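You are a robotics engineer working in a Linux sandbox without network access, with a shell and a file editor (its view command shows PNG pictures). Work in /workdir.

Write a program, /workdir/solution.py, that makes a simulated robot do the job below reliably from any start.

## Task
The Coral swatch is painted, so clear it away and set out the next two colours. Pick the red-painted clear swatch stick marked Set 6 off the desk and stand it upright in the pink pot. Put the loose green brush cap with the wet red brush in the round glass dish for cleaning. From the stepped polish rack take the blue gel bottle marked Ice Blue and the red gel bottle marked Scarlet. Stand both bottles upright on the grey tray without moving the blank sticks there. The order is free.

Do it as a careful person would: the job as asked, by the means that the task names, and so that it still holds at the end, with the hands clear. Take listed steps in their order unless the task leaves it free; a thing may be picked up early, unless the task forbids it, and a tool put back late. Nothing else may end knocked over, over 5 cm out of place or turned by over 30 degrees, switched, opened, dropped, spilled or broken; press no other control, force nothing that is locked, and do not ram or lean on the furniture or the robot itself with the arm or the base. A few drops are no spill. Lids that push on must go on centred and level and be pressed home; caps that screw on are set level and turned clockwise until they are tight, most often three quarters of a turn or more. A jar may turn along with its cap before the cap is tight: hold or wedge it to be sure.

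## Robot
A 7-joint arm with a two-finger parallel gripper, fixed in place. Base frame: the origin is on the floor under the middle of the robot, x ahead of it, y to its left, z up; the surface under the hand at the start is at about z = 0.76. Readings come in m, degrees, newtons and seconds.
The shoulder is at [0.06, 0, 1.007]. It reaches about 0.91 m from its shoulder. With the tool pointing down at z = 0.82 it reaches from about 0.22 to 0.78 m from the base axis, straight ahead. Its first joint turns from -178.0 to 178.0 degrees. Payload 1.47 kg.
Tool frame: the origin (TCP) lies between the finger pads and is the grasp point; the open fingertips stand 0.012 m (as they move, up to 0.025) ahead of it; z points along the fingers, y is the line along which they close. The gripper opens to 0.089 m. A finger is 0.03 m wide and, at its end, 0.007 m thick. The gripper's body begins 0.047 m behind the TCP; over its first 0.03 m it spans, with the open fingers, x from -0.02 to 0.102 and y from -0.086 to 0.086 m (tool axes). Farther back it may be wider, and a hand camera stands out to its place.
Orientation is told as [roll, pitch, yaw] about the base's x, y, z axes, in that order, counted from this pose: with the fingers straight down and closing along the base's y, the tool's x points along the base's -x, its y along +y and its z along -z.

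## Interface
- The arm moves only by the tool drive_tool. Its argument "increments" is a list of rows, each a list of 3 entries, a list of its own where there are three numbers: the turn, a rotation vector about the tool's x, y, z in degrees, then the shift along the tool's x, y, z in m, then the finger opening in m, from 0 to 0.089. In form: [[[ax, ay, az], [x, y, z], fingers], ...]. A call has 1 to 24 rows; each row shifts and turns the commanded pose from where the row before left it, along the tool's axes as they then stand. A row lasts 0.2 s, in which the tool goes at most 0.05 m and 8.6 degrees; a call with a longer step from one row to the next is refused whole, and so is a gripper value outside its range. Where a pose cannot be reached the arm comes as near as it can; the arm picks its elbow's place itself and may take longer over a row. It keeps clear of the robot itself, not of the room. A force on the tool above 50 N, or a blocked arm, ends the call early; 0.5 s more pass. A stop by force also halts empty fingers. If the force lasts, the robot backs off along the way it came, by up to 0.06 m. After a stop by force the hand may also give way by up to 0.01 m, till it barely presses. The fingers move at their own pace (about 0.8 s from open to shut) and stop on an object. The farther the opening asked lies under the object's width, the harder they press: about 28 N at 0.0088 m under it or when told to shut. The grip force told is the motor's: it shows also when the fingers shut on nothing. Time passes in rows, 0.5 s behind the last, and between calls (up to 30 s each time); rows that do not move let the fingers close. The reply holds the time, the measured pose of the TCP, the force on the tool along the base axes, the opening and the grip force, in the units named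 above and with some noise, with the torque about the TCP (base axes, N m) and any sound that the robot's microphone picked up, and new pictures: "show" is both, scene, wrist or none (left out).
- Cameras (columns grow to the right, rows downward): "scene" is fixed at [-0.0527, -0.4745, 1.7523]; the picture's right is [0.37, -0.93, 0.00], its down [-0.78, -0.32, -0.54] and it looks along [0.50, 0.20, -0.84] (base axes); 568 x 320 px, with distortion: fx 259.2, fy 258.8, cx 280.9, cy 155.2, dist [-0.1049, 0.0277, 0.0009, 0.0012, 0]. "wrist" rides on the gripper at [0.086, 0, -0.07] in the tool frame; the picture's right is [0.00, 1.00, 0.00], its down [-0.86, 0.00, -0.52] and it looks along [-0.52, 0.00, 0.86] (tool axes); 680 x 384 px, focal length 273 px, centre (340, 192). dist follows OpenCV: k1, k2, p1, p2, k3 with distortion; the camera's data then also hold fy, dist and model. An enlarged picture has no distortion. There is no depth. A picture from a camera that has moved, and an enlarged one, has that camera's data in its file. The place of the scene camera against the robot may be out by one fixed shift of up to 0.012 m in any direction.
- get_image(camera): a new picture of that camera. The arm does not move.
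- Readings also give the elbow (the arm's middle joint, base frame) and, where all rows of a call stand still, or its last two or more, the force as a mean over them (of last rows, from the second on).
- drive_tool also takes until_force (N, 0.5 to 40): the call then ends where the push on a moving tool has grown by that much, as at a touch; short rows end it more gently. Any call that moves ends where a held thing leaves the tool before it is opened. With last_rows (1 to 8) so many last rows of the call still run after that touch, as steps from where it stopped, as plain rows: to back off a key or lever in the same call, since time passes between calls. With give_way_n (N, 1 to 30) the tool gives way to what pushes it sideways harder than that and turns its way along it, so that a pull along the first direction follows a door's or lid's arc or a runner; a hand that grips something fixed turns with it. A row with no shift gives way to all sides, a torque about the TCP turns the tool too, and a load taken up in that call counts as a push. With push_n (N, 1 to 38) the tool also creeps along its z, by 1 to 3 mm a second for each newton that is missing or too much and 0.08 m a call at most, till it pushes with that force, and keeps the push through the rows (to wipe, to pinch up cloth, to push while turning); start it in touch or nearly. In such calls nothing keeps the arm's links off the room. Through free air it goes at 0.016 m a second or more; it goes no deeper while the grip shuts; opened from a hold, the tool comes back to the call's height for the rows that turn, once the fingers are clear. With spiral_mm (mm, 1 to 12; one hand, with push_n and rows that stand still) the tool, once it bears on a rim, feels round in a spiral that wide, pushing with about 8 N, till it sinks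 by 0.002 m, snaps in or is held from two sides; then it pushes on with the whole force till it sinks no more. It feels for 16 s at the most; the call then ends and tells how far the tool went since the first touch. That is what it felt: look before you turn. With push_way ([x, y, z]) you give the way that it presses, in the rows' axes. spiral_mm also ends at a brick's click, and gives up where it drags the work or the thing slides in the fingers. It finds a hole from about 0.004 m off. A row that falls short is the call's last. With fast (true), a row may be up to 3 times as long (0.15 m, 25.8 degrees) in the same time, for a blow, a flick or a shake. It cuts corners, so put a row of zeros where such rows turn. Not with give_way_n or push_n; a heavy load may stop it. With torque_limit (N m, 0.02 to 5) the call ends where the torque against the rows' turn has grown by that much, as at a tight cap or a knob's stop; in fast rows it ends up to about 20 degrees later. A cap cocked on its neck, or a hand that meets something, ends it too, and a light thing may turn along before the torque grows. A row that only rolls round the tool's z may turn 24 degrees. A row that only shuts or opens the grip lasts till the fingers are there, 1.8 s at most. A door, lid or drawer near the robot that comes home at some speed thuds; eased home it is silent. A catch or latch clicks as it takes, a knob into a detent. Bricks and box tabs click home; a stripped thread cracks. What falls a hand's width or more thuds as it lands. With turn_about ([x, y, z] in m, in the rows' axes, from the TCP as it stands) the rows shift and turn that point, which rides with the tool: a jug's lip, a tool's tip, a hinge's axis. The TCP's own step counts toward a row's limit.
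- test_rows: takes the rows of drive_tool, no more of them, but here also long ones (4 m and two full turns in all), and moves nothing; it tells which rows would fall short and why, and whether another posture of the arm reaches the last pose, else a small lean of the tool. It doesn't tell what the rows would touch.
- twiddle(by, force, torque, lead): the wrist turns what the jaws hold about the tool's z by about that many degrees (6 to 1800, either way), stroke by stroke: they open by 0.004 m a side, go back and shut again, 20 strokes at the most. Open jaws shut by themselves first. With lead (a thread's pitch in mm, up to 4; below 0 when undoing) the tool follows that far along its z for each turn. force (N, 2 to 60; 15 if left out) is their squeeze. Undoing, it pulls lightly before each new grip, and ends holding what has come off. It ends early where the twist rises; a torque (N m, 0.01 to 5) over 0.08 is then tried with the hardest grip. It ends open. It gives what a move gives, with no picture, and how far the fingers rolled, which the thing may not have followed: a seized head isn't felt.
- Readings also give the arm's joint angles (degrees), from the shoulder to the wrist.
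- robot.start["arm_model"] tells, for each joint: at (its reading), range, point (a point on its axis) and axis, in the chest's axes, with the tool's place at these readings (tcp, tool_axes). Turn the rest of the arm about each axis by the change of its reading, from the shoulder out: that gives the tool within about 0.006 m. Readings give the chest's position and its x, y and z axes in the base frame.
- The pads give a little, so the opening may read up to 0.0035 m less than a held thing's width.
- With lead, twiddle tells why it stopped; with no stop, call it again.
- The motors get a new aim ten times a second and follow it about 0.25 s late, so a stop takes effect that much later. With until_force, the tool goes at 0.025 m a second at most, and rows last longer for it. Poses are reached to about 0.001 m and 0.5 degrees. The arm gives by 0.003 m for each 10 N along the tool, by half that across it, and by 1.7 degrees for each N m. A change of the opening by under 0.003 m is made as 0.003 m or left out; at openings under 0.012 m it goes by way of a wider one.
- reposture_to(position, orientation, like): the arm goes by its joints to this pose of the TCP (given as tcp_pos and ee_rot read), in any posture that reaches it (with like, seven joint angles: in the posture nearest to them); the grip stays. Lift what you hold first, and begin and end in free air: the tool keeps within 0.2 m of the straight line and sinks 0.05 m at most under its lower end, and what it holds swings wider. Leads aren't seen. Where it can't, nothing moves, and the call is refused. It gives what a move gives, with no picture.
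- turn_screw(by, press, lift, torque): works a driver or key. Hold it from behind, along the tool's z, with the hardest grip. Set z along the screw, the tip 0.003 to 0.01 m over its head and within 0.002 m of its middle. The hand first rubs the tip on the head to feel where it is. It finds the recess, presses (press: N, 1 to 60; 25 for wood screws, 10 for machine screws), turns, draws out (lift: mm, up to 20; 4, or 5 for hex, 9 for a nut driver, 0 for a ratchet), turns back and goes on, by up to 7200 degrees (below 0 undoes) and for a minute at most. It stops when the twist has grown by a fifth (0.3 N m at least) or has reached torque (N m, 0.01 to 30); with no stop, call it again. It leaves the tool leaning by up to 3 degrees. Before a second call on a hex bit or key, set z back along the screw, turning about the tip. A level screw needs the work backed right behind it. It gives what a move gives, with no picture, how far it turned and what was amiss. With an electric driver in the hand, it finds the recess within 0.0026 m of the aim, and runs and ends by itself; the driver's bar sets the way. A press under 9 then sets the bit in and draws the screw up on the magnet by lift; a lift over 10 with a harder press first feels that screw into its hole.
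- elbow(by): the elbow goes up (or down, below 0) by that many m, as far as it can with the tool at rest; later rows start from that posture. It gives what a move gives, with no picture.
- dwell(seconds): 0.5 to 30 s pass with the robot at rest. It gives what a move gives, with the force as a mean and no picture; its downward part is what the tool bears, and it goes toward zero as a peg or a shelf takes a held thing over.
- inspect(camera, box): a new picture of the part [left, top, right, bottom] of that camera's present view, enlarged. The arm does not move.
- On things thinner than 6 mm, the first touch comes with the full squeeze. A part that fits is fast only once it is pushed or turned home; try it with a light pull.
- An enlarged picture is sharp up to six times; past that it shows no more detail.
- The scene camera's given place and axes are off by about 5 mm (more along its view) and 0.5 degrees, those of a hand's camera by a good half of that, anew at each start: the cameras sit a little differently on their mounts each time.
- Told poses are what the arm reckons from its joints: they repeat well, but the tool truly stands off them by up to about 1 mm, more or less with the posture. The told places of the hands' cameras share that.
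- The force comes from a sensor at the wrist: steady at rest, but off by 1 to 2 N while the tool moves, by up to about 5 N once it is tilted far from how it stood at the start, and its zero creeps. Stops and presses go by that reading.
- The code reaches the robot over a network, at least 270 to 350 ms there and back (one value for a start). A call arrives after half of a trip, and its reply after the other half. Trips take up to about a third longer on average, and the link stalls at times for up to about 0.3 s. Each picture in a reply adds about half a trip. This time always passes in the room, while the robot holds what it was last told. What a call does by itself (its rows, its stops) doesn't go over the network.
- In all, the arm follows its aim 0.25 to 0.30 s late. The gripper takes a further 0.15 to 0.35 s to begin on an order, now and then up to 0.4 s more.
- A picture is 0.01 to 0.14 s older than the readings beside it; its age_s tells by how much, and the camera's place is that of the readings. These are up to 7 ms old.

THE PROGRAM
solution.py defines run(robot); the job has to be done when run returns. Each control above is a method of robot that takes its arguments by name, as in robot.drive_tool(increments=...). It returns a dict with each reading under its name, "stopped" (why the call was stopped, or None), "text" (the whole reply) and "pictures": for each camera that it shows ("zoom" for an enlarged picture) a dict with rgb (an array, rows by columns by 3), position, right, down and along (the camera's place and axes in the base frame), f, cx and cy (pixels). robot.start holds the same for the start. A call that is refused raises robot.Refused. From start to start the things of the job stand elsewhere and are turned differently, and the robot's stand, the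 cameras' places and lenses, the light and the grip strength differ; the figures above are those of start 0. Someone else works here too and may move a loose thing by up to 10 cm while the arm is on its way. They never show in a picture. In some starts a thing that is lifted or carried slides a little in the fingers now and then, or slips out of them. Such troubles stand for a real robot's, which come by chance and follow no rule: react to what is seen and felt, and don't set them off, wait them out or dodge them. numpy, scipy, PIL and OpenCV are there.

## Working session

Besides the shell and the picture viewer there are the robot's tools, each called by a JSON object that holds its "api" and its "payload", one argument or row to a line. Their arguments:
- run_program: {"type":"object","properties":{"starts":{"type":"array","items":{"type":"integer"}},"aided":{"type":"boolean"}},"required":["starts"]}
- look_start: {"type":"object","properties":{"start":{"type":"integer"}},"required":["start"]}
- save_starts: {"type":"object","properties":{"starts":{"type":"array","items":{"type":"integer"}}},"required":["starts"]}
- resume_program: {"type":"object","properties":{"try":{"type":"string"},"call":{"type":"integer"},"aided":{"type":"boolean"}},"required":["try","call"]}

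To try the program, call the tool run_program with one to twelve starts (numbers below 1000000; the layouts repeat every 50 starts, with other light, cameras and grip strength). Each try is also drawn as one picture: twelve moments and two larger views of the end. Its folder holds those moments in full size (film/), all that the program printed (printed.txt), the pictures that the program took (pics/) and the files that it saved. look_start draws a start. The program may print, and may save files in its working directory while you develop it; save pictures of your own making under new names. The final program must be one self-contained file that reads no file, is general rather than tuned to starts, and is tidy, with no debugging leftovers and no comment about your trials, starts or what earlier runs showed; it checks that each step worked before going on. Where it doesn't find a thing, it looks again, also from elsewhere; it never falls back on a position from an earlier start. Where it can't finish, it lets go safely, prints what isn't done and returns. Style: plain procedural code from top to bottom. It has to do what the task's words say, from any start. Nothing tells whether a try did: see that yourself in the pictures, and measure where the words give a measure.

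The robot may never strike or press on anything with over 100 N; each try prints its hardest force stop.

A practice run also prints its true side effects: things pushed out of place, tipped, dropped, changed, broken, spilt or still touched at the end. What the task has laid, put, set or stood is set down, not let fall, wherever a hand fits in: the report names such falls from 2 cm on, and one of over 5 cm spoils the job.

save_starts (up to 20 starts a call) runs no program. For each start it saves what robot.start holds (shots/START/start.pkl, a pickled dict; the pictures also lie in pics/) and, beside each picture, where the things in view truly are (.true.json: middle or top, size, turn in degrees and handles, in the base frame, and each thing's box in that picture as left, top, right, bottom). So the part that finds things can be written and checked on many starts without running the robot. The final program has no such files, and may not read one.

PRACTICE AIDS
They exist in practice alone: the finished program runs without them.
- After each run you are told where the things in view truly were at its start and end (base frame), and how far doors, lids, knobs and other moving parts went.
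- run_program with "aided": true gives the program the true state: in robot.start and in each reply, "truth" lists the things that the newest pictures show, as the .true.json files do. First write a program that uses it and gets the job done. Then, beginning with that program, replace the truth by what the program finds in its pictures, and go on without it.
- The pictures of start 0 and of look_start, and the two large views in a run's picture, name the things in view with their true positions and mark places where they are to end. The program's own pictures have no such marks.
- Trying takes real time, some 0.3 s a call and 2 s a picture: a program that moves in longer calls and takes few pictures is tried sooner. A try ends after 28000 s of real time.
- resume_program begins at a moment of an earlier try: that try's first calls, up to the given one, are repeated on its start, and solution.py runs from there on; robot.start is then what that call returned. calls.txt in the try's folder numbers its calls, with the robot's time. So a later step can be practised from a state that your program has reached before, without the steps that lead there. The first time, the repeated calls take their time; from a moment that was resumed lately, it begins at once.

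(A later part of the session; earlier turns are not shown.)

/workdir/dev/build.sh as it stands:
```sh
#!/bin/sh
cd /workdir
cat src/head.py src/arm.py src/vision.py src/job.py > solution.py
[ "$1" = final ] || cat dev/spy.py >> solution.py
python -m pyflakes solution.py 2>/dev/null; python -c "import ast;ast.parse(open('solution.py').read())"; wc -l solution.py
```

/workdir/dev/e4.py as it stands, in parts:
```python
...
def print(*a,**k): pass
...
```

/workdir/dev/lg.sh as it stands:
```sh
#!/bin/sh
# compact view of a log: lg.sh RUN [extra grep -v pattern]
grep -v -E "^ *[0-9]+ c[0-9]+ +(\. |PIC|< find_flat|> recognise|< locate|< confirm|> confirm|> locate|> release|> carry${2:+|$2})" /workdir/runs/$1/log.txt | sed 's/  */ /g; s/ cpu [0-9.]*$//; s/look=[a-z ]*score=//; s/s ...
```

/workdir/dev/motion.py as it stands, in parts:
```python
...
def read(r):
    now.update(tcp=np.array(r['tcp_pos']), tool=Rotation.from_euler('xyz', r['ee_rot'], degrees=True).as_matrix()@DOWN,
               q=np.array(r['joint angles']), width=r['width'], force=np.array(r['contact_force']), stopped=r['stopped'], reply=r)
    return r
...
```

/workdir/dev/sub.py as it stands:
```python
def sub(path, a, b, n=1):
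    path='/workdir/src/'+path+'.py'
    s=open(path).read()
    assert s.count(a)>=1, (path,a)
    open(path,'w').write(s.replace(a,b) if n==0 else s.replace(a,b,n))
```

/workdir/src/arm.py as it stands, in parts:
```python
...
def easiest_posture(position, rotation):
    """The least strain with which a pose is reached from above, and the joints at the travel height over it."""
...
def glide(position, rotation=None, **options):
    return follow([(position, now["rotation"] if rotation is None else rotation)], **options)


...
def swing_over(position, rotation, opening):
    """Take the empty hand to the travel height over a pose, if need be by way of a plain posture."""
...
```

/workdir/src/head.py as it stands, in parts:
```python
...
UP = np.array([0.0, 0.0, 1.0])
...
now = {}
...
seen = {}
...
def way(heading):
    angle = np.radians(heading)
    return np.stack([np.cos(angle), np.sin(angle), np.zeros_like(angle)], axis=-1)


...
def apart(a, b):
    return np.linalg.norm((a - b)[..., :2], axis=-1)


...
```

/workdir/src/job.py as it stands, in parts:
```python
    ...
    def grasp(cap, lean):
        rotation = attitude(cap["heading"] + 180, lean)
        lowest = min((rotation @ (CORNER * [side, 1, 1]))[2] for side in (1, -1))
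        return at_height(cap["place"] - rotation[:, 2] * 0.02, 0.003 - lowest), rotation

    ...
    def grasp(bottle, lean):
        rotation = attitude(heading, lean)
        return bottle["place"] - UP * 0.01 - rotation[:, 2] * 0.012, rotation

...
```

{"api": "run_program", "payload": {
  "starts": [113,114,115,116],
  "aided": true
}}

```text
start 113: the program ran to its end; ended at 489 s after 331 calls; force stops 0; side effects: shade red was dropped, not set down; gel polish bottle was let fall 10 cm into its place; picture: runs/031_start113/film.png
truly, at the start (base frame, m): swatch stick middle [0.359, -0.307, 0.762], turned -16.0 degrees; brush pot middle [0.308, 0.127, 0.798], turned -106.0 degrees; swatch tray top [0.58, -0.645, 0.763], turned -90.0 degrees; brush cap middle [0.566, -0.386, 0.768], turned 16.0 degrees; glass dish middle [0.256, -0.56, 0.775], turned 35.0 degrees; marker cap middle [0.517, -0.162, 0.766], turned 17.0 degrees; marker pen middle [0.501, -0.111, 0.766], turned 17.0 degrees; gel polish bottle middle [0.596, -0.25, 0.78], turned 34.0 degrees; gel polish box lid middle [0.614, -0.108, 0.779], turned to -0.0 degrees (shut 0.0, open 150.0); gel polish box middle [0.616, -0.107, 0.769], turned -72.0 degrees; ten second key middle [0.751, -0.211, 0.851], slid to -0.0 (shut 0.0, open 0.002); low heat key middle [0.757, -0.271, 0.851], slid to -0.0 (shut 0.0, open 0.002); thirty second key middle [0.766, -0.229, 0.855], slid to -0.0 (shut 0.0, open 0.002); sixty second key middle [0.768, -0.25, 0.855], slid to -0.0 (shut 0.0, open 0.002); mixing cup middle [0.679, -0.088, 0.768], turned -90.0 degrees; nail buffer middle [0.708, -0.102, 0.779], turned -87.0 degrees
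truly, at the end (base frame, m): brush pot middle [0.308, 0.127, 0.798], turned -106.0 degrees; gel polish bottle middle [0.53, -0.688, 0.783], turned 35.0 degrees; swatch tray top [0.58, -0.645, 0.763], turned -90.0 degrees; gel polish bottle middle [0.748, 0.071, 0.78], turned -105.0 degrees; brush cap middle [0.566, -0.386, 0.768], turned 16.0 degrees; glass dish middle [0.256, -0.56, 0.775], turned 35.0 degrees; brush cap middle [0.748, 0.071, 0.794], turned -105.0 degrees; jar lid middle [0.699, 0.107, 0.781], turned -120.0 degrees; nail tip case lid middle [0.719, 0.17, 0.779], turned to -0.0 degrees (shut 0.0, open 115.0); false nail tip middle [0.724, 0.144, 0.764], turned 10.0 degrees; brush cap middle [0.838, 0.045, 0.799], turned -86.0 degrees; false nail tip middle [0.72, 0.162, 0.764], turned 4.0 degrees; nail tip case middle [0.72, 0.17, 0.769], turned -90.0 degrees; brush cap middle [0.851, 0.09, 0.799], turned -57.0 degrees; false nail tip middle [0.724, 0.18, 0.764], turned -2.0 degrees; nail buffer middle [0.708, -0.102, 0.779], turned -87.0 degrees
truly, parts that move: gel polish box lid turns from 0 (shut) to 150 (open) degrees: -0 at the start, -0 to -0 on the way, -0 at the end; ten second key slides from 0 (shut) to 2 (open) mm: -0 at the start, -0 to -0 on the way, -0 at the end; low heat key slides from 0 (shut) to 2 (open) mm: -0 at the start, -0 to -0 on the way, -0 at the end; thirty second key slides from 0 (shut) to 2 (open) mm: -0 at the start, -0 to -0 on the way, -0 at the end; sixty second key slides from 0 (shut) to 2 (open) mm: -0 at the start, -0 to -0 on the way, -0 at the end; nail tip case lid turns from 0 (shut) to 115 (open) degrees: -0 at the start, -0 to -0 on the way, -0 at the end; cleanser pump slides from 0 (shut) to 12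 (open) mm: -0 at the start, -0 to -0 on the way, -0 at the end
Setback with the blue: the held thing left the tool.
Setback with the blue: stopped in row 7: the held thing left the tool; the commanded pose is now the measured one.
Setback with the blue: stopped in row 5: the held thing left the tool; the commanded pose is now the measured one.
blue [] True
Setback with the red: the held thing left the tool.
Setback with the red: a place is out of reach.
Setback with the red: a place is out of reach.
Setback with the red: a place is out of reach.
Setback with the red: a place is out of reach.
Setback with the red: a place is out of reach.
red [] False
t 488.9 pics 94 cpu 29

start 114: the program ran to its end; ended at 390 s after 250 calls; force stops 0; side effects: none; picture: runs/031_start114/film.png
truly, at the start (base frame, m): swatch stick middle [0.365, -0.232, 0.762], turned 127.0 degrees; brush pot middle [0.275, 0.242, 0.798], turned -173.0 degrees; gel polish bottle middle [0.84, 0.179, 0.785], turned -121.0 degrees; swatch tray top [0.58, -0.595, 0.763], turned -90.0 degrees; gel polish bottle middle [0.908, 0.138, 0.817], turned -106.0 degrees; brush cap middle [0.566, -0.336, 0.768], turned 16.0 degrees; glass dish middle [0.335, -0.369, 0.775], turned -81.0 degrees; brush cap middle [0.646, -0.421, 0.794], turned -89.0 degrees; brush cap middle [0.673, -0.42, 0.794], turned 3.0 degrees; base coat bottle middle [0.646, -0.421, 0.78], turned -89.0 degrees; gel polish bottle middle [0.632, -0.222, 0.78], turned 30.0 degrees; marker cap middle [0.517, -0.112, 0.766], turned 17.0 degrees; top coat bottle middle [0.673, -0.42, 0.78], turned 3.0 degrees; business card middle [0.667, -0.346, 0.76], turned -120.0 degrees; swatch stick middle [0.555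, -0.597, 0.765], turned 86.0 degrees; swatch stick middle [0.582, -0.595, 0.765], turned 91.0 degrees
truly, at the end (base frame, m): brush pot middle [0.275, 0.242, 0.798], turned -173.0 degrees; gel polish bottle middle [0.728, 0.154, 0.806], turned -118.0 degrees; swatch tray top [0.58, -0.595, 0.763], turned -90.0 degrees; gel polish bottle middle [0.527, -0.555, 0.783], turned -140.0 degrees; brush cap middle [0.566, -0.336, 0.768], turned 16.0 degrees; glass dish middle [0.335, -0.369, 0.775], turned -81.0 degrees; brush cap middle [0.527, -0.555, 0.797], turned -140.0 degrees; swatch stick middle [0.555, -0.597, 0.765], turned 86.0 degrees; swatch stick middle [0.582, -0.595, 0.765], turned 91.0 degrees; swatch tray middle [0.58, -0.595, 0.764], turned -90.0 degrees; swatch stick middle [0.609, -0.597, 0.765], turned 88.0 degrees; swatch stick middle [0.636, -0.595, 0.765], turned 93.0 degrees; brush cap middle [0.646, -0.421, 0.794], turned -89.0 degrees; brush cap middle [0.673, -0.42, 0.794], turned 3.0 degrees; base coat bottle middle [0.646, -0.421, 0.78], turned -89.0 degrees; top coat bottle middle [0.673, -0.42, 0.78], turned 3.0 degrees
truly, parts that move: gel polish box lid turns from 0 (shut) to 150 (open) degrees: -0 at the start, -0 to -0 on the way, -0 at the end; nail tip case lid turns from 0 (shut) to 115 (open) degrees: -0 at the start, -0 to -0 on the way, -0 at the end; ten second key slides from 0 (shut) to 2 (open) mm: -0 at the start, -0 to -0 on the way, -0 at the end; thirty second key slides from 0 (shut) to 2 (open) mm: -0 at the start, -0 to -0 on the way, -0 at the end; sixty second key slides from 0 (shut) to 2 (open) mm: -0 at the start, -0 to -0 on the way, -0 at the end; low heat key slides from 0 (shut) to 2 (open) mm: -0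 at the start, -0 to -0 on the way, -0 at the end; cleanser pump slides from 0 (shut) to 12 (open) mm: -0 at the start, -0 to -0 on the way, -0 at the end
Setback with the blue: the held thing left the tool.
Setback with the blue: a place is out of reach.
Setback with the blue: a place is out of reach.
Setback with the blue: a place is out of reach.
Setback with the blue: a place is out of reach.
Setback with the blue: a place is out of reach.
blue [] False
Setback with the red: the held thing left the tool.
red [] True
t 386.9 pics 70 cpu 19

start 115: the program ran to its end; ended at 447 s after 308 calls; force stops 0; side effects: shade red tipped; shade green was pushed out of place; shade red was dropped, not set down; gel polish bottle was let fall 6 cm into its place; picture: runs/031_start115/film.png
truly, at the start (base frame, m): swatch stick middle [0.328, -0.374, 0.762], turned 165.0 degrees; brush pot middle [0.425, 0.072, 0.798], turned -124.0 degrees; swatch tray top [0.58, -0.595, 0.763], turned -90.0 degrees; gel polish bottle middle [0.908, 0.138, 0.817], turned -106.0 degrees; brush cap middle [0.566, -0.336, 0.768], turned 16.0 degrees; glass dish middle [0.249, -0.272, 0.775], turned -96.0 degrees; marker cap middle [0.517, -0.112, 0.766], turned 17.0 degrees; marker pen middle [0.501, -0.061, 0.766], turned 17.0 degrees; gel polish box lid middle [0.614, -0.058, 0.779], turned to -0.0 degrees (shut 0.0, open 150.0); gel polish box middle [0.616, -0.057, 0.769], turned -72.0 degrees; gel polish bottle middle [0.587, -0.264, 0.78], turned 54.0 degrees; ten second key middle [0.751, -0.162, 0.851], slid to -0.0 (shut 0.0, open 0.002); mixing cup middle [0.679, -0.039, 0.768], turned -90.0 degrees; thirty second key middle [0.766, -0.18,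 0.855], slid to -0.0 (shut 0.0, open 0.002); low heat key middle [0.757, -0.222, 0.851], slid to -0.0 (shut 0.0, open 0.002); nail buffer middle [0.708, -0.052, 0.779], turned -87.0 degrees
truly, at the end (base frame, m): swatch stick middle [0.328, -0.374, 0.762], turned 165.0 degrees; brush pot middle [0.425, 0.072, 0.798], turned -124.0 degrees; gel polish bottle middle [0.529, -0.637, 0.783], turned 38.0 degrees; swatch tray top [0.58, -0.595, 0.763], turned -90.0 degrees; gel polish bottle middle [0.828, 0.089, 0.776], turned 103.0 degrees; brush cap middle [0.566, -0.336, 0.768], turned 16.0 degrees; glass dish middle [0.249, -0.272, 0.775], turned -96.0 degrees; brush cap middle [0.913, 0.096, 0.831], turned -98.0 degrees; brush cap middle [0.969, 0.098, 0.863], turned -74.0 degrees; brush cap middle [0.861, 0.088, 0.799], turned -96.0 degrees; brush cap middle [0.851, 0.141, 0.799], turned -59.0 degrees; brush cap middle [0.972, 0.138, 0.863], turned -75.0 degrees; gel polish bottle middle [0.913, 0.096, 0.817], turned -98.0 degrees; brush cap middle [0.911, 0.182, 0.831], turned -83.0 degrees; brush cap middle [0.953, 0.186, 0.863], turned -79.0 degrees; gel polish bottle middle [0.969, 0.098, 0.849], turned -74.0 degrees
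truly, parts that move: gel polish box lid turns from 0 (shut) to 150 (open) degrees: -0 at the start, -0 to -0 on the way, -0 at the end; ten second key slides from 0 (shut) to 2 (open) mm: -0 at the start, -0 to -0 on the way, -0 at the end; thirty second key slides from 0 (shut) to 2 (open) mm: -0 at the start, -0 to -0 on the way, -0 at the end; low heat key slides from 0 (shut) to 2 (open) mm: -0 at the start, -0 to -0 on the way, -0 at the end; nail tip case lid turns from 0 (shut) to 115 (open) degrees: -0 at the start, -0 to -0 on the way, -0 at the end; sixty second key slides from 0 (shut) to 2 (open) mm: -0 at the start, -0 to -0 on the way, -0 at the end; cleanser pump slides from 0 (shut) to 12 (open) mm: -0 at the start, -0 to -0 on the way, -0 at the end
Setback with the blue: the held thing left the tool.
blue [] True
Setback with the red: the held thing left the tool.
Setback with the red: the fingers did not get down beside it.
Setback with the red: the red has been moved.
Setback with the red: the red has been moved.
Setback with the red: the fingers did not get down beside it.
Setback with the red: the fingers did not get down beside it.
red [] False
t 446.7 pics 100 cpu 32

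start 116: the program ran to its end; ended at 493 s after 342 calls; force stops 0; side effects: shade blue tipped; shade red tipped; shade blue was dropped, not set down; shade red was dropped, not set down; gel polish bottle was let fall 5 cm into its place; gel polish bottle was let fall 6 cm into its place; picture: runs/031_start116/film.png
truly, at the start (base frame, m): swatch stick middle [0.32, -0.296, 0.762], turned -107.0 degrees; brush pot middle [0.299, 0.122, 0.798], turned 35.0 degrees; gel polish bottle middle [0.84, 0.179, 0.785], turned -121.0 degrees; swatch tray top [0.58, -0.595, 0.763], turned -90.0 degrees; brush cap middle [0.566, -0.336, 0.768], turned 16.0 degrees; glass dish middle [0.323, -0.575, 0.775], turned -7.0 degrees; marker cap middle [0.517, -0.112, 0.766], turned 17.0 degrees; marker pen middle [0.501, -0.061, 0.766], turned 17.0 degrees; gel polish bottle middle [0.507, -0.473, 0.78], turned -127.0 degrees; brush cap middle [0.646, -0.421, 0.794], turned -89.0 degrees; gel polish box lid middle [0.614, -0.058, 0.779], turned to -0.0 degrees (shut 0.0, open 150.0); brush cap middle [0.673, -0.419, 0.794], turned 3.0 degrees; base coat bottle middle [0.646, -0.421, 0.78], turned -89.0 degrees; business card middle [0.667, -0.346, 0.76], turned -120.0 degrees; gel polish box middle [0.616, -0.057, 0.769], turned -72.0 degrees; low heat key middle [0.757, -0.221, 0.851], slid to -0.0 (shut 0.0, open 0.002)
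truly, at the end (base frame, m): brush pot middle [0.299, 0.122, 0.798], turned 35.0 degrees; gel polish bottle middle [0.843, 0.2, 0.773], turned -159.0 degrees; swatch tray top [0.58, -0.595, 0.763], turned -90.0 degrees; gel polish bottle middle [0.9, 0.099, 0.808], turned 81.0 degrees; brush cap middle [0.566, -0.336, 0.768], turned 16.0 degrees; glass dish middle [0.323, -0.575, 0.775], turned -7.0 degrees; brush cap middle [0.968, 0.098, 0.863], turned -73.0 degrees; brush cap middle [0.917, 0.094, 0.831], turned -102.0 degrees; brush cap middle [0.972, 0.138, 0.863], turned -74.0 degrees; brush cap middle [0.952, 0.186, 0.863], turned -79.0 degrees; gel polish bottle middle [0.968, 0.098, 0.849], turned -73.0 degrees; gel polish bottle middle [0.972, 0.138, 0.849], turned -74.0 degrees; brush cap middle [0.911, 0.182, 0.831], turned -83.0 degrees; gel polish bottle middle [0.917, 0.094, 0.817], turned -102.0 degrees; brush cap middle [0.895, 0.086, 0.808], turned 79.0 degrees; brush cap middle [0.838, 0.095, 0.799], turned -86.0 degrees
truly, parts that move: gel polish box lid turns from 0 (shut) to 150 (open) degrees: -0 at the start, -0 to -0 on the way, -0 at the end; low heat key slides from 0 (shut) to 2 (open) mm: -0 at the start, -0 to -0 on the way, -0 at the end; nail tip case lid turns from 0 (shut) to 115 (open) degrees: -0 at the start, -0 to -0 on the way, -0 at the end; ten second key slides from 0 (shut) to 2 (open) mm: -0 at the start, -0 to -0 on the way, -0 at the end; thirty second key slides from 0 (shut) to 2 (open) mm: -0 at the start, -0 to -0 on the way, -0 at the end; sixty second key slides from 0 (shut) to 2 (open) mm: -0 at the start, -0 to -0 on the way, -0 at the end; cleanser pump slides from 0 (shut) to 12 (open) mm: -0 at the start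, -0 to -0 on the way, -0 at the end
Setback with the blue: the held thing left the tool.
Setback with the blue: the fingers did not get down beside it.
Setback with the blue: the fingers did not get down beside it.
Setback with the blue: the fingers did not get down beside it.
Setback with the blue: the fingers did not get down beside it.
Setback with the blue: the fingers did not get down beside it.
blue [] False
Setback with the red: the held thing left the tool.
Setback with the red: the red has been moved.
Setback with the red: the red has been moved.
Setback with the red: the red has been moved.
Setback with the red: the red has been moved.
Setback with the red: the fingers did not get down beside it.
red [] False
t 493.0 pics 118 cpu 41
```

```bash
cd /workdir && for r in 113 115 116; do echo == $r; dev/lg.sh 031_start$r '< fit_disc|choose_spot|set_down|attempt|< recognise|> recover|! lay|! take_f|> tri|> take_f|> lay|take_standing|! tri' | cut -c1-110| head -24; done; grep -B3 "left the tool; " runs/031_start113/log.txt | grep " \. " | sed 's/  */ /g; s/ q \[[^]]*\]//' | cut -c1-130
```

```text
== 113
 0 c0 > survey
 42 c30 > attempt blue fn fn
 42 c30 > choose_spot True
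 65 c47 < choose_spot = [ 0.531 -0.687 0.764]
 75 c53 > take_standing blue
 91 c65 < take_standing = (55,[0.0075 0. 0.0061])
 93 c67 INJECT ('blue', 0.0726494432065368)
 93 c67 ! carry the held thing left the tool
 103 c71 > choose_spot True
 112 c78 < choose_spot = [ 0.5311 -0.6871 0.764 ]
 127 c92 < triangulate = {0.815 [0.7743 0.083 0.772 ] h298.6}
 127 c92 > take_lying blue (0,0,30)
 152 c102 ! carry stopped in row 7: the held thing left the tool; the commanded pose is now the measured one
 158 c106 > choose_spot True
 166 c113 < choose_spot = [ 0.5311 -0.6869 0.764 ]
 180 c127 < triangulate = {0.8037 [0.7466 0.0877 0.773 ] h288.6}
 180 c127 > take_lying blue (0,0,30)
 204 c137 ! carry stopped in row 5: the held thing left the tool; the commanded pose is now the measured one
 209 c141 > choose_spot True
 218 c148 < choose_spot = [ 0.5309 -0.6869 0.764 ]
 234 c162 < triangulate = {0.776 [0.7512 0.0878 0.775 ] h290}
 234 c162 > take_lying blue (0,0,30)
 267 c175 > set_down 0.035 1.5
 272 c177 < set_down = True
== 115
 0 c0 > survey
 39 c30 > attempt blue fn fn
 39 c30 > choose_spot True
 50 c35 < choose_spot = [ 0.5292 -0.6375 0.764 ]
 58 c41 > take_standing blue
 74 c53 < take_standing = (55,[ 0.0074 -0. 0.0063])
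 74 c54 INJECT ('blue', 0.03371579586389885)
 83 c58 > choose_spot True
 91 c65 < choose_spot = [ 0.5293 -0.6372 0.764 ]
 106 c79 < triangulate = {0.7565 [0.8146 0.1968 0.784 ] h176}
 106 c79 > take_lying blue (0,180,30)
 135 c91 > set_down 0.035 1.5
 139 c93 < set_down = True
 159 c112 < triangulate = {0.7891 [0.4039 0.1719 0.772 ] h116}
 159 c112 > take_lying blue (0.044,0,-30)
 177 c121 < take_fallen = (60,[ 0.0154 -0. 0.0163])
 195 c127 INHAND brush cap [-9. -0. 30.] tilt 0 w 0.0152
 195 c128 > set_down 0.05 1.5
 203 c130 < set_down = True
 210 c134 > bottle_is_done blue
 219 c143 < bottle_is_done = True
 219 c143 < attempt = True
 219 c143 > attempt red fn fn
 219 c143 > choose_spot False
== 116
 0 c0 > survey
 40 c30 > attempt blue fn fn
 40 c30 > choose_spot True
 49 c35 < choose_spot = [ 0.5294 -0.6367 0.764 ]
 59 c41 > take_standing blue
 75 c53 < take_standing = (55,[ 0.008 -0. 0.0058])
 75 c54 INJECT ('blue', 0.05492261117012087)
 85 c58 > choose_spot True
 95 c65 < choose_spot = [ 0.5293 -0.6363 0.764 ]
 112 c79 < triangulate = {0.7997 [0.8454 0.1934 0.78 ] h111}
 112 c79 > take_lying blue (0.017,-90,30)
 129 c85 ! take_lying the fingers did not get down beside it
 135 c89 > choose_spot True
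 139 c94 < choose_spot = [ 0.5291 -0.6368 0.764 ]
 156 c108 < triangulate = {0.7933 [0.845 0.1932 0.782 ] h111}
 156 c108 > take_lying blue (0.017,-90,30)
 173 c114 ! take_lying the fingers did not get down beside it
 179 c118 > choose_spot True
 184 c123 < choose_spot = [ 0.5292 -0.6368 0.764 ]
 199 c137 < triangulate = {0.79 [0.8452 0.1934 0.781 ] h111}
 199 c137 > take_lying blue (0.017,-90,30)
 216 c143 ! take_lying the fingers did not get down beside it
 222 c147 > choose_spot True
 227 c152 < choose_spot = [ 0.5318 -0.6368 0.764 ]
 148 c100 . drive 1 [0.774 0.0834 0.7895] F [0.8, -0.3, 0.8] w 0.022 27.8 
 149 c101 . drive 2 [0.7739 0.0834 0.7895] F [0.7, -0.1, 1.0] w 0.022 27.9 
 152 c102 . drive 10 [0.7039 0.0752 0.8892] F [0.2, -0.1, -0.3] w 0.0 22.3 stopped in row 7: the held thing left the tool; the com
 200 c135 . drive 1 [0.7467 0.0876 0.7899] F [0.3, 0.1, -0.3] w 0.022 27.8 
 202 c136 . drive 2 [0.7467 0.0876 0.7899] F [0.1, 0.1, -0.4] w 0.022 27.8 
 204 c137 . drive 9 [0.7417 0.0875 0.8887] F [0.0, 0.2, -0.6] w 0.0 19.8 stopped in row 5: the held thing left the tool; the comma
```

```bash
cd /workdir && A=runs/031_start115; B=runs/031_start116; f1=$(ls $A/*red_locate*rec.png $A/*red_locate*rec_z.png| sed -n '6p'); ls $A/*tri* $B/*tri* | xargs -n1 basename | awk 'NR%4==1' | tr '\n' ' ' | cut -c1-600; python - <<'EOF'
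import glob,cv2,numpy as np,os
def pick(run,who,k):
    fs=sorted(glob.glob(f'/workdir/runs/{run}/p*_{who}_locate_rec.png'))
    return fs[k]
out=[]
for run,who,k in (('031_start115','blue',2),('031_start115','red',2),('031_start116','blue',2),('031_start116','red',2)):
    f=pick(run,who,k); im=cv2.imread(f)[60:300,190:490]; im=cv2.resize(im,None,fx=2.5,fy=2.5,interpolation=cv2.INTER_CUBIC); cv2.putText(im,run[-3:]+os.path.basename(f),(5,20),0,0.6,(0,255,255),1); out.append(im)
cv2.imwrite('/workdir/pics/a.png',np.vstack([np.hstack(out[:2]),np.hstack(out[2:])]))
EOF
```

```text
p024_triangulate_confirm_rec.pkl p026_triangulate_confirm_rec.pkl p032_triangulate_confirm_rec.pkl p034_triangulate_confirm_rec.pkl p056_triangulate_confirm_rec.pkl p058_triangulate_confirm_rec.pkl p066_triangulate_confirm_rec.pkl p068_triangulate_confirm_rec.pkl p076_triangulate_confirm_rec.pkl p078_triangulate_confirm_rec.pkl p086_triangulate_confirm_rec.pkl p088_triangulate_confirm_rec.pkl p096_triangulate_confirm_rec.pkl p098_triangulate_confirm_rec.pkl p024_triangulate_confirm_rec.pkl p026_triangulate_confirm_rec.pkl p034_triangulate_confirm_rec.pkl p036_triangulate_confirm_rec.pkl p044_t
```

View /workdir/pics/a.png

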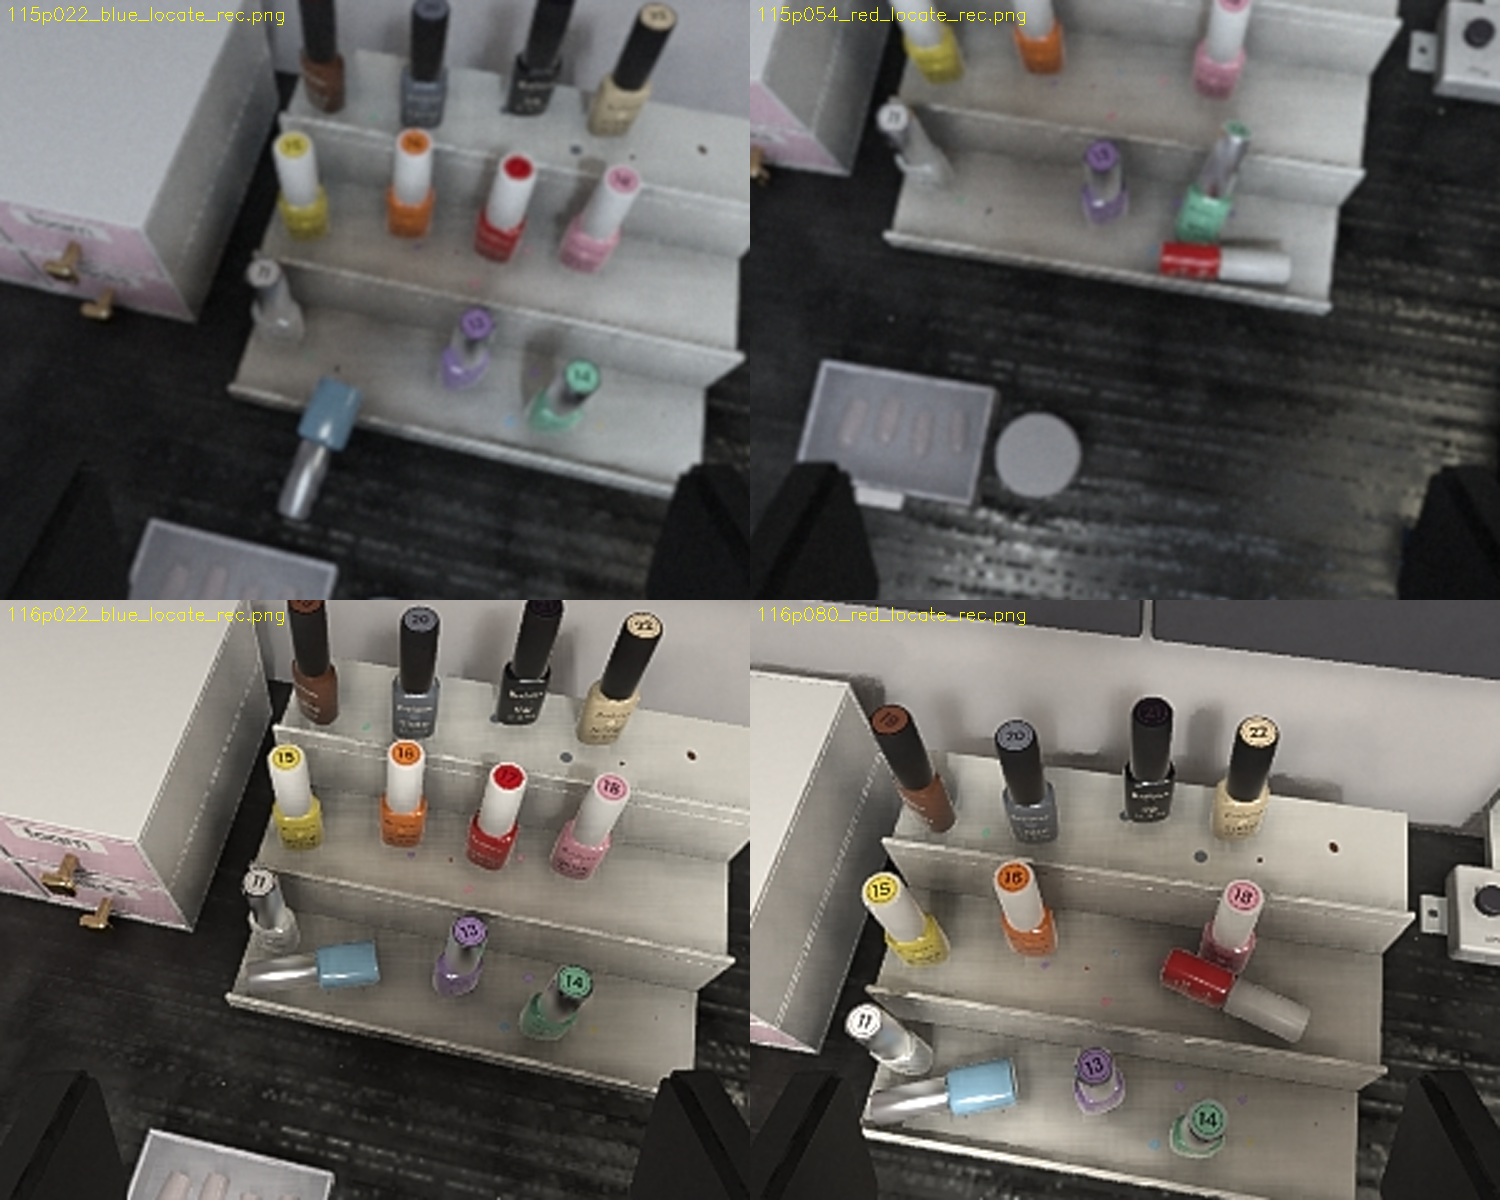

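```bash
cd /workdir && awk '$2=="c80",$2=="c85"' runs/031_start116/log.txt | grep " \. " | sed 's/  */ /g; s/ q \[[^]]*\]//' | cut -c1-130; dev/lg.sh 031_start116 '< fit_disc|choose_spot|set_down|attempt|> recover|! lay|! take_f|> tri|> take_f|> lay|take_standing|! tri|None|TRUE .0.58' | sed -n '/INJECT ..red/,$p' | cut -c1-130 | head -30; grep -B2 "! take_lying" runs/031_start116/log.txt runs/031_start115/log.txt | grep " \. " | sed 's/  */ /g; s/ q \[[^]]*\]//' | cut -c1-120 | tail -8
```

```text
 120 c80 . repos 0 [0.8394 0.2094 0.9796] F [-0.1, 0.0, -0.2] w 0.0887 0.1 
 121 c81 . drive 1 [0.8395 0.2093 0.9799] F [-0.2, 0.0, -0.2] w 0.0887 0.1 
 122 c82 . drive 1 [0.8395 0.2093 0.9798] F [0.1, 0.1, -0.3] w 0.08 0.1 
 123 c83 . drive 2 [0.8395 0.2093 0.9798] F [-0.1, -0.2, -0.1] w 0.08 0.0 
 126 c84 . drive 4 [0.8395 0.2096 0.8428] F [-0.1, 0.2, -0.1] w 0.08 0.1 
 129 c85 . drive 17 [0.8398 0.2101 0.8119] F [-0.6, 0.2, 0.8] w 0.08 0.3 stopped in row 13: the force on the tool changed by as mu
 340 c229 INJECT ('red', 0.06359045751223377)
 352 c233 > choose_spot False
 360 c240 < recognise = {0.8922 [ 0.5802 -0.5964 0.764 ] h0} TRUE [0.58, -0.595, 0.764] yaw -90.0 tilt 0
 360 c240 < choose_spot = [ 0.5272 -0.5549 0.764 ]
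 368 c246 < recognise = None
 368 c248 < recognise = {0.6838 [0.9175 0.1011 0.775 ] h266.5} TRUE [0.9, 0.099, 0.808] yaw 81.0 tilt 90
 372 c251 < recognise = {0.7014 [0.9183 0.0939 0.775 ] h244} TRUE [0.9, 0.099, 0.808] yaw 81.0 tilt 90
 372 c251 ! confirm the red has been moved
 377 c254 > choose_spot False
 382 c259 < recognise = {0.892 [ 0.5803 -0.5963 0.764 ] h0} TRUE [0.58, -0.595, 0.764] yaw -90.0 tilt 0
 382 c259 < choose_spot = [ 0.5273 -0.5548 0.764 ]
 390 c265 < recognise = None
 390 c267 < recognise = {0.6696 [0.9152 0.1066 0.775 ] h270} TRUE [0.9, 0.099, 0.808] yaw 81.0 tilt 90
 394 c270 < recognise = {0.678 [0.9159 0.0991 0.775 ] h87.9} TRUE [0.9, 0.099, 0.808] yaw 81.0 tilt 90
 394 c270 ! confirm the red has been moved
 399 c273 > choose_spot False
 404 c278 < recognise = {0.8917 [ 0.5801 -0.5964 0.764 ] h0} TRUE [0.58, -0.595, 0.764] yaw -90.0 tilt 0
 404 c278 < choose_spot = [ 0.5276 -0.5549 0.764 ]
 412 c284 < recognise = None
 412 c286 < recognise = {0.6692 [0.9156 0.106 0.775 ] h270} TRUE [0.9, 0.099, 0.808] yaw 81.0 tilt 90
 416 c289 < recognise = {0.68 [0.9165 0.0984 0.775 ] h87.5} TRUE [0.9, 0.099, 0.808] yaw 81.0 tilt 90
 416 c289 ! confirm the red has been moved
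 421 c292 > choose_spot False
 428 c297 < recognise = {0.8939 [ 0.5803 -0.5964 0.764 ] h0} TRUE [0.58, -0.595, 0.764] yaw -90.0 tilt 0
 428 c297 < choose_spot = [ 0.5273 -0.5549 0.764 ]
 436 c303 < recognise = None
 436 c305 < recognise = {0.6697 [0.9156 0.1061 0.775 ] h89.6} TRUE [0.9, 0.099, 0.808] yaw 81.0 tilt 90
 439 c308 < recognise = {0.6802 [0.9161 0.0978 0.775 ] h270} TRUE [0.9, 0.099, 0.808] yaw 81.0 tilt 90
 439 c308 ! confirm the red has been moved
 444 c311 > choose_spot False
runs/031_start116/log.txt- 482 c335 . drive 3 [0.8937 0.0873 0.8804] F [-0.5, -0.1, 0.1] w 0.08 0.1 
runs/031_start116/log.txt- 486 c336 . drive 17 [0.894 0.0871 0.8296] F [-0.9, -0.4, 0.0] w 0.08 0.1 
runs/031_start115/log.txt- 300 c199 . drive 4 [0.8273 0.0767 0.849 ] F [-0.6, -0.7, 0.8] w 0.0799 0.0 
runs/031_start115/log.txt- 304 c200 . drive 17 [0.8274 0.0767 0.7987] F [-0.5, -1.0, 0.7] w 0.0799 0.0 
runs/031_start115/log.txt- 395 c272 . drive 4 [0.8319 0.0781 0.8457] F [-0.9, -0.4, -0.1] w 0.0799 0.0 
runs/031_start115/log.txt- 399 c273 . drive 17 [0.8312 0.0771 0.7962] F [-0.9, -0.4, 0.5] w 0.0799 0.0 
runs/031_start115/log.txt- 436 c301 . drive 4 [0.8313 0.077 0.8466] F [-1.0, -0.6, 0.1] w 0.0799 0.0 
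runs/031_start115/log.txt- 441 c302 . drive 17 [0.8316 0.0769 0.7973] F [-0.8, -0.8, 0.4] w 0.0799 0.2 
```

```bash
cd /workdir && for f in runs/02[3678]*/log.txt runs/03*/log.txt; do echo -n "$(basename $(dirname $f)): "; grep -B1 "< set_down" $f | grep " \. " | sed 's/.*drive [0-9]* *\[//; s/\].*//' | awk '{if ($2<-0.5) printf "%.4f ", $3}'; grep "INHAND" $f | sed 's/.*INHAND //; s/ w .*//; s/  */ /g; s/brush cap/c/; s/swatch stick/s/; s/gel polish bottle/b/; s/tilt /t/' | tr '\n' ';' | cut -c1-200; echo; done; grep -i -n "slid\|INHAND\|held" runs/009_start10/log.txt | head -12 | cut -c1-200
```

```text
023_start52: c [-15. 1. 22.] t90;c [-15. -0. 21.] t52;c [-15. -0. 21.] t52;c [-16. 0. 20.] t51;c [-15. 0. 20.] t51;c [-17. 1. 23.] t0;c [-17. -1. 23.] t0;c [-19. 1. 24.] t0;c [-19. 1. 24.] t0;c [-19. 1. 24.] t0;c 

026_start52: 0.8249 s [-5. -1. 37.] t0;s [-5. 0. 36.] t85;c [-14. 0. 20.] t51;

027_start53: 0.8234 0.8241 s [-5. 1. 35.] t0;s [-5. -0. 35.] t85;c [-10. 3. 21.] t52;c [-15. -1. 21.] t52;

027_start54: 0.8482 0.8235 s [-4. 1. 35.] t0;s [-2. 1. 35.] t85;c [-17. -0. 21.] t51;

027_start56: 0.8244 0.8377 s [-5. 0. 35.] t0;s [-5. -0. 34.] t85;c [-13. -1. 20.] t52;

027_start57: 0.8248 0.8395 s [-4. 0. 34.] t0;s [-4. 0. 33.] t85;c [-13. 0. 22.] t52;

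027_start58: 0.8245 0.8233 s [-6. -0. 35.] t0;s [-6. -0. 35.] t85;c [-16. -0. 21.] t52;

027_start59: 0.8238 0.8364 s [-5. -1. 35.] t0;s [-5. -0. 36.] t85;c [-12. -0. 22.] t52;

027_start60: 0.8247 0.8366 s [-4. 1. 37.] t0;s [-4. -2. 36.] t85;c [-14. 1. 21.] t55;

027_start62: 0.8248 0.8231 s [-5. 1. 36.] t0;s [-5. 0. 36.] t85;c [-16. -1. 20.] t57;

028_start10: 0.8236 0.8509 s [-33. 0. 59.] t0;brush pot [ 66. -1. 117.] t0;s [-4. -0. 36.] t0;s [-4. 0. 37.] t85;c [-13. 1. 22.] t52;

030_start105: 0.8215 0.8251 c [-10. -1. 32.] t1;c [-12. -1. 26.] t1;

031_start113: 0.8216 c [-10. 0. 32.] t0;

031_start114: 0.8213 c [-10. 0. 31.] t1;

031_start115: 0.8204 c [-9. -0. 30.] t0;

031_start116: 
128:PIC p030_blueheld
129:PIC p031_blueheldz
172:PIC p042_redheld
173:PIC p043_redheldz
```

```bash
cd /workdir
python - <<'EOF'
import sys; sys.path.insert(0,'dev')
from sub import sub
sub('job','''    lean = next((lean for lean in (55, 40) if easiest_posture(*grasp(seen[name], lean))[0] < 110), 25)
    position, rotation = grasp(seen[name], lean)
    hover = position - rotation[:, 2] * 0.035 + UP * 0.025
    swing_over(hover - way(heading) * 0.04 * (lean == 55), rotation, 0.032)
    glide(hover, rotation)
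''','''    for lean in (55, 40, 25, 10):
        position, rotation = grasp(seen[name], lean)
        hover = position - rotation[:, 2] * 0.035 + UP * 0.025
        if easiest_posture(hover - way(heading) * 0.04, rotation)[0] < 110:
            break
    swing_over(hover - way(heading) * 0.04, rotation, 0.032)
    glide(hover, rotation)
''')
sub('job','np.arange(0.008, 0.1, 0.001)))\n    seen[name]["place"] = np.mean(lines, axis=0)[np.argmin(apart(*lines))]','np.arange(0.008, 0.1, 0.001)))\n    seen[name]["place"] = np.mean(lines, axis=0)[max(0, np.argmin(apart(*lines)) - 4)]')
sub('job','if not glide(position - UP * 0.01, step=0.003, touch=2) or now["position"][2] > position[2] + 0.007:','if not glide(position - UP * 0.02, step=0.003, touch=2) or now["position"][2] > position[2] + 0.007:')
EOF
cat >> dev/sm.py <<'EOF'
    t=open(f).read()
    print('     inhand',[re.sub(r'\s+',' ',m) for m in re.findall(r'INHAND (?:brush cap|gel polish bottle) \[([^\]]*)\] tilt (\d+)',t) and [a+' t'+b for a,b in re.findall(r'INHAND (?:brush cap|gel polish bottle) \[([^\]]*)\] tilt (\d+)',t)]],'down',re.findall(r'(0\.8\d*) *\] q[^\n]*\n[^\n]*< set_down',t))
EOF
dev/build.sh
```

```text
1210 solution.py
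```

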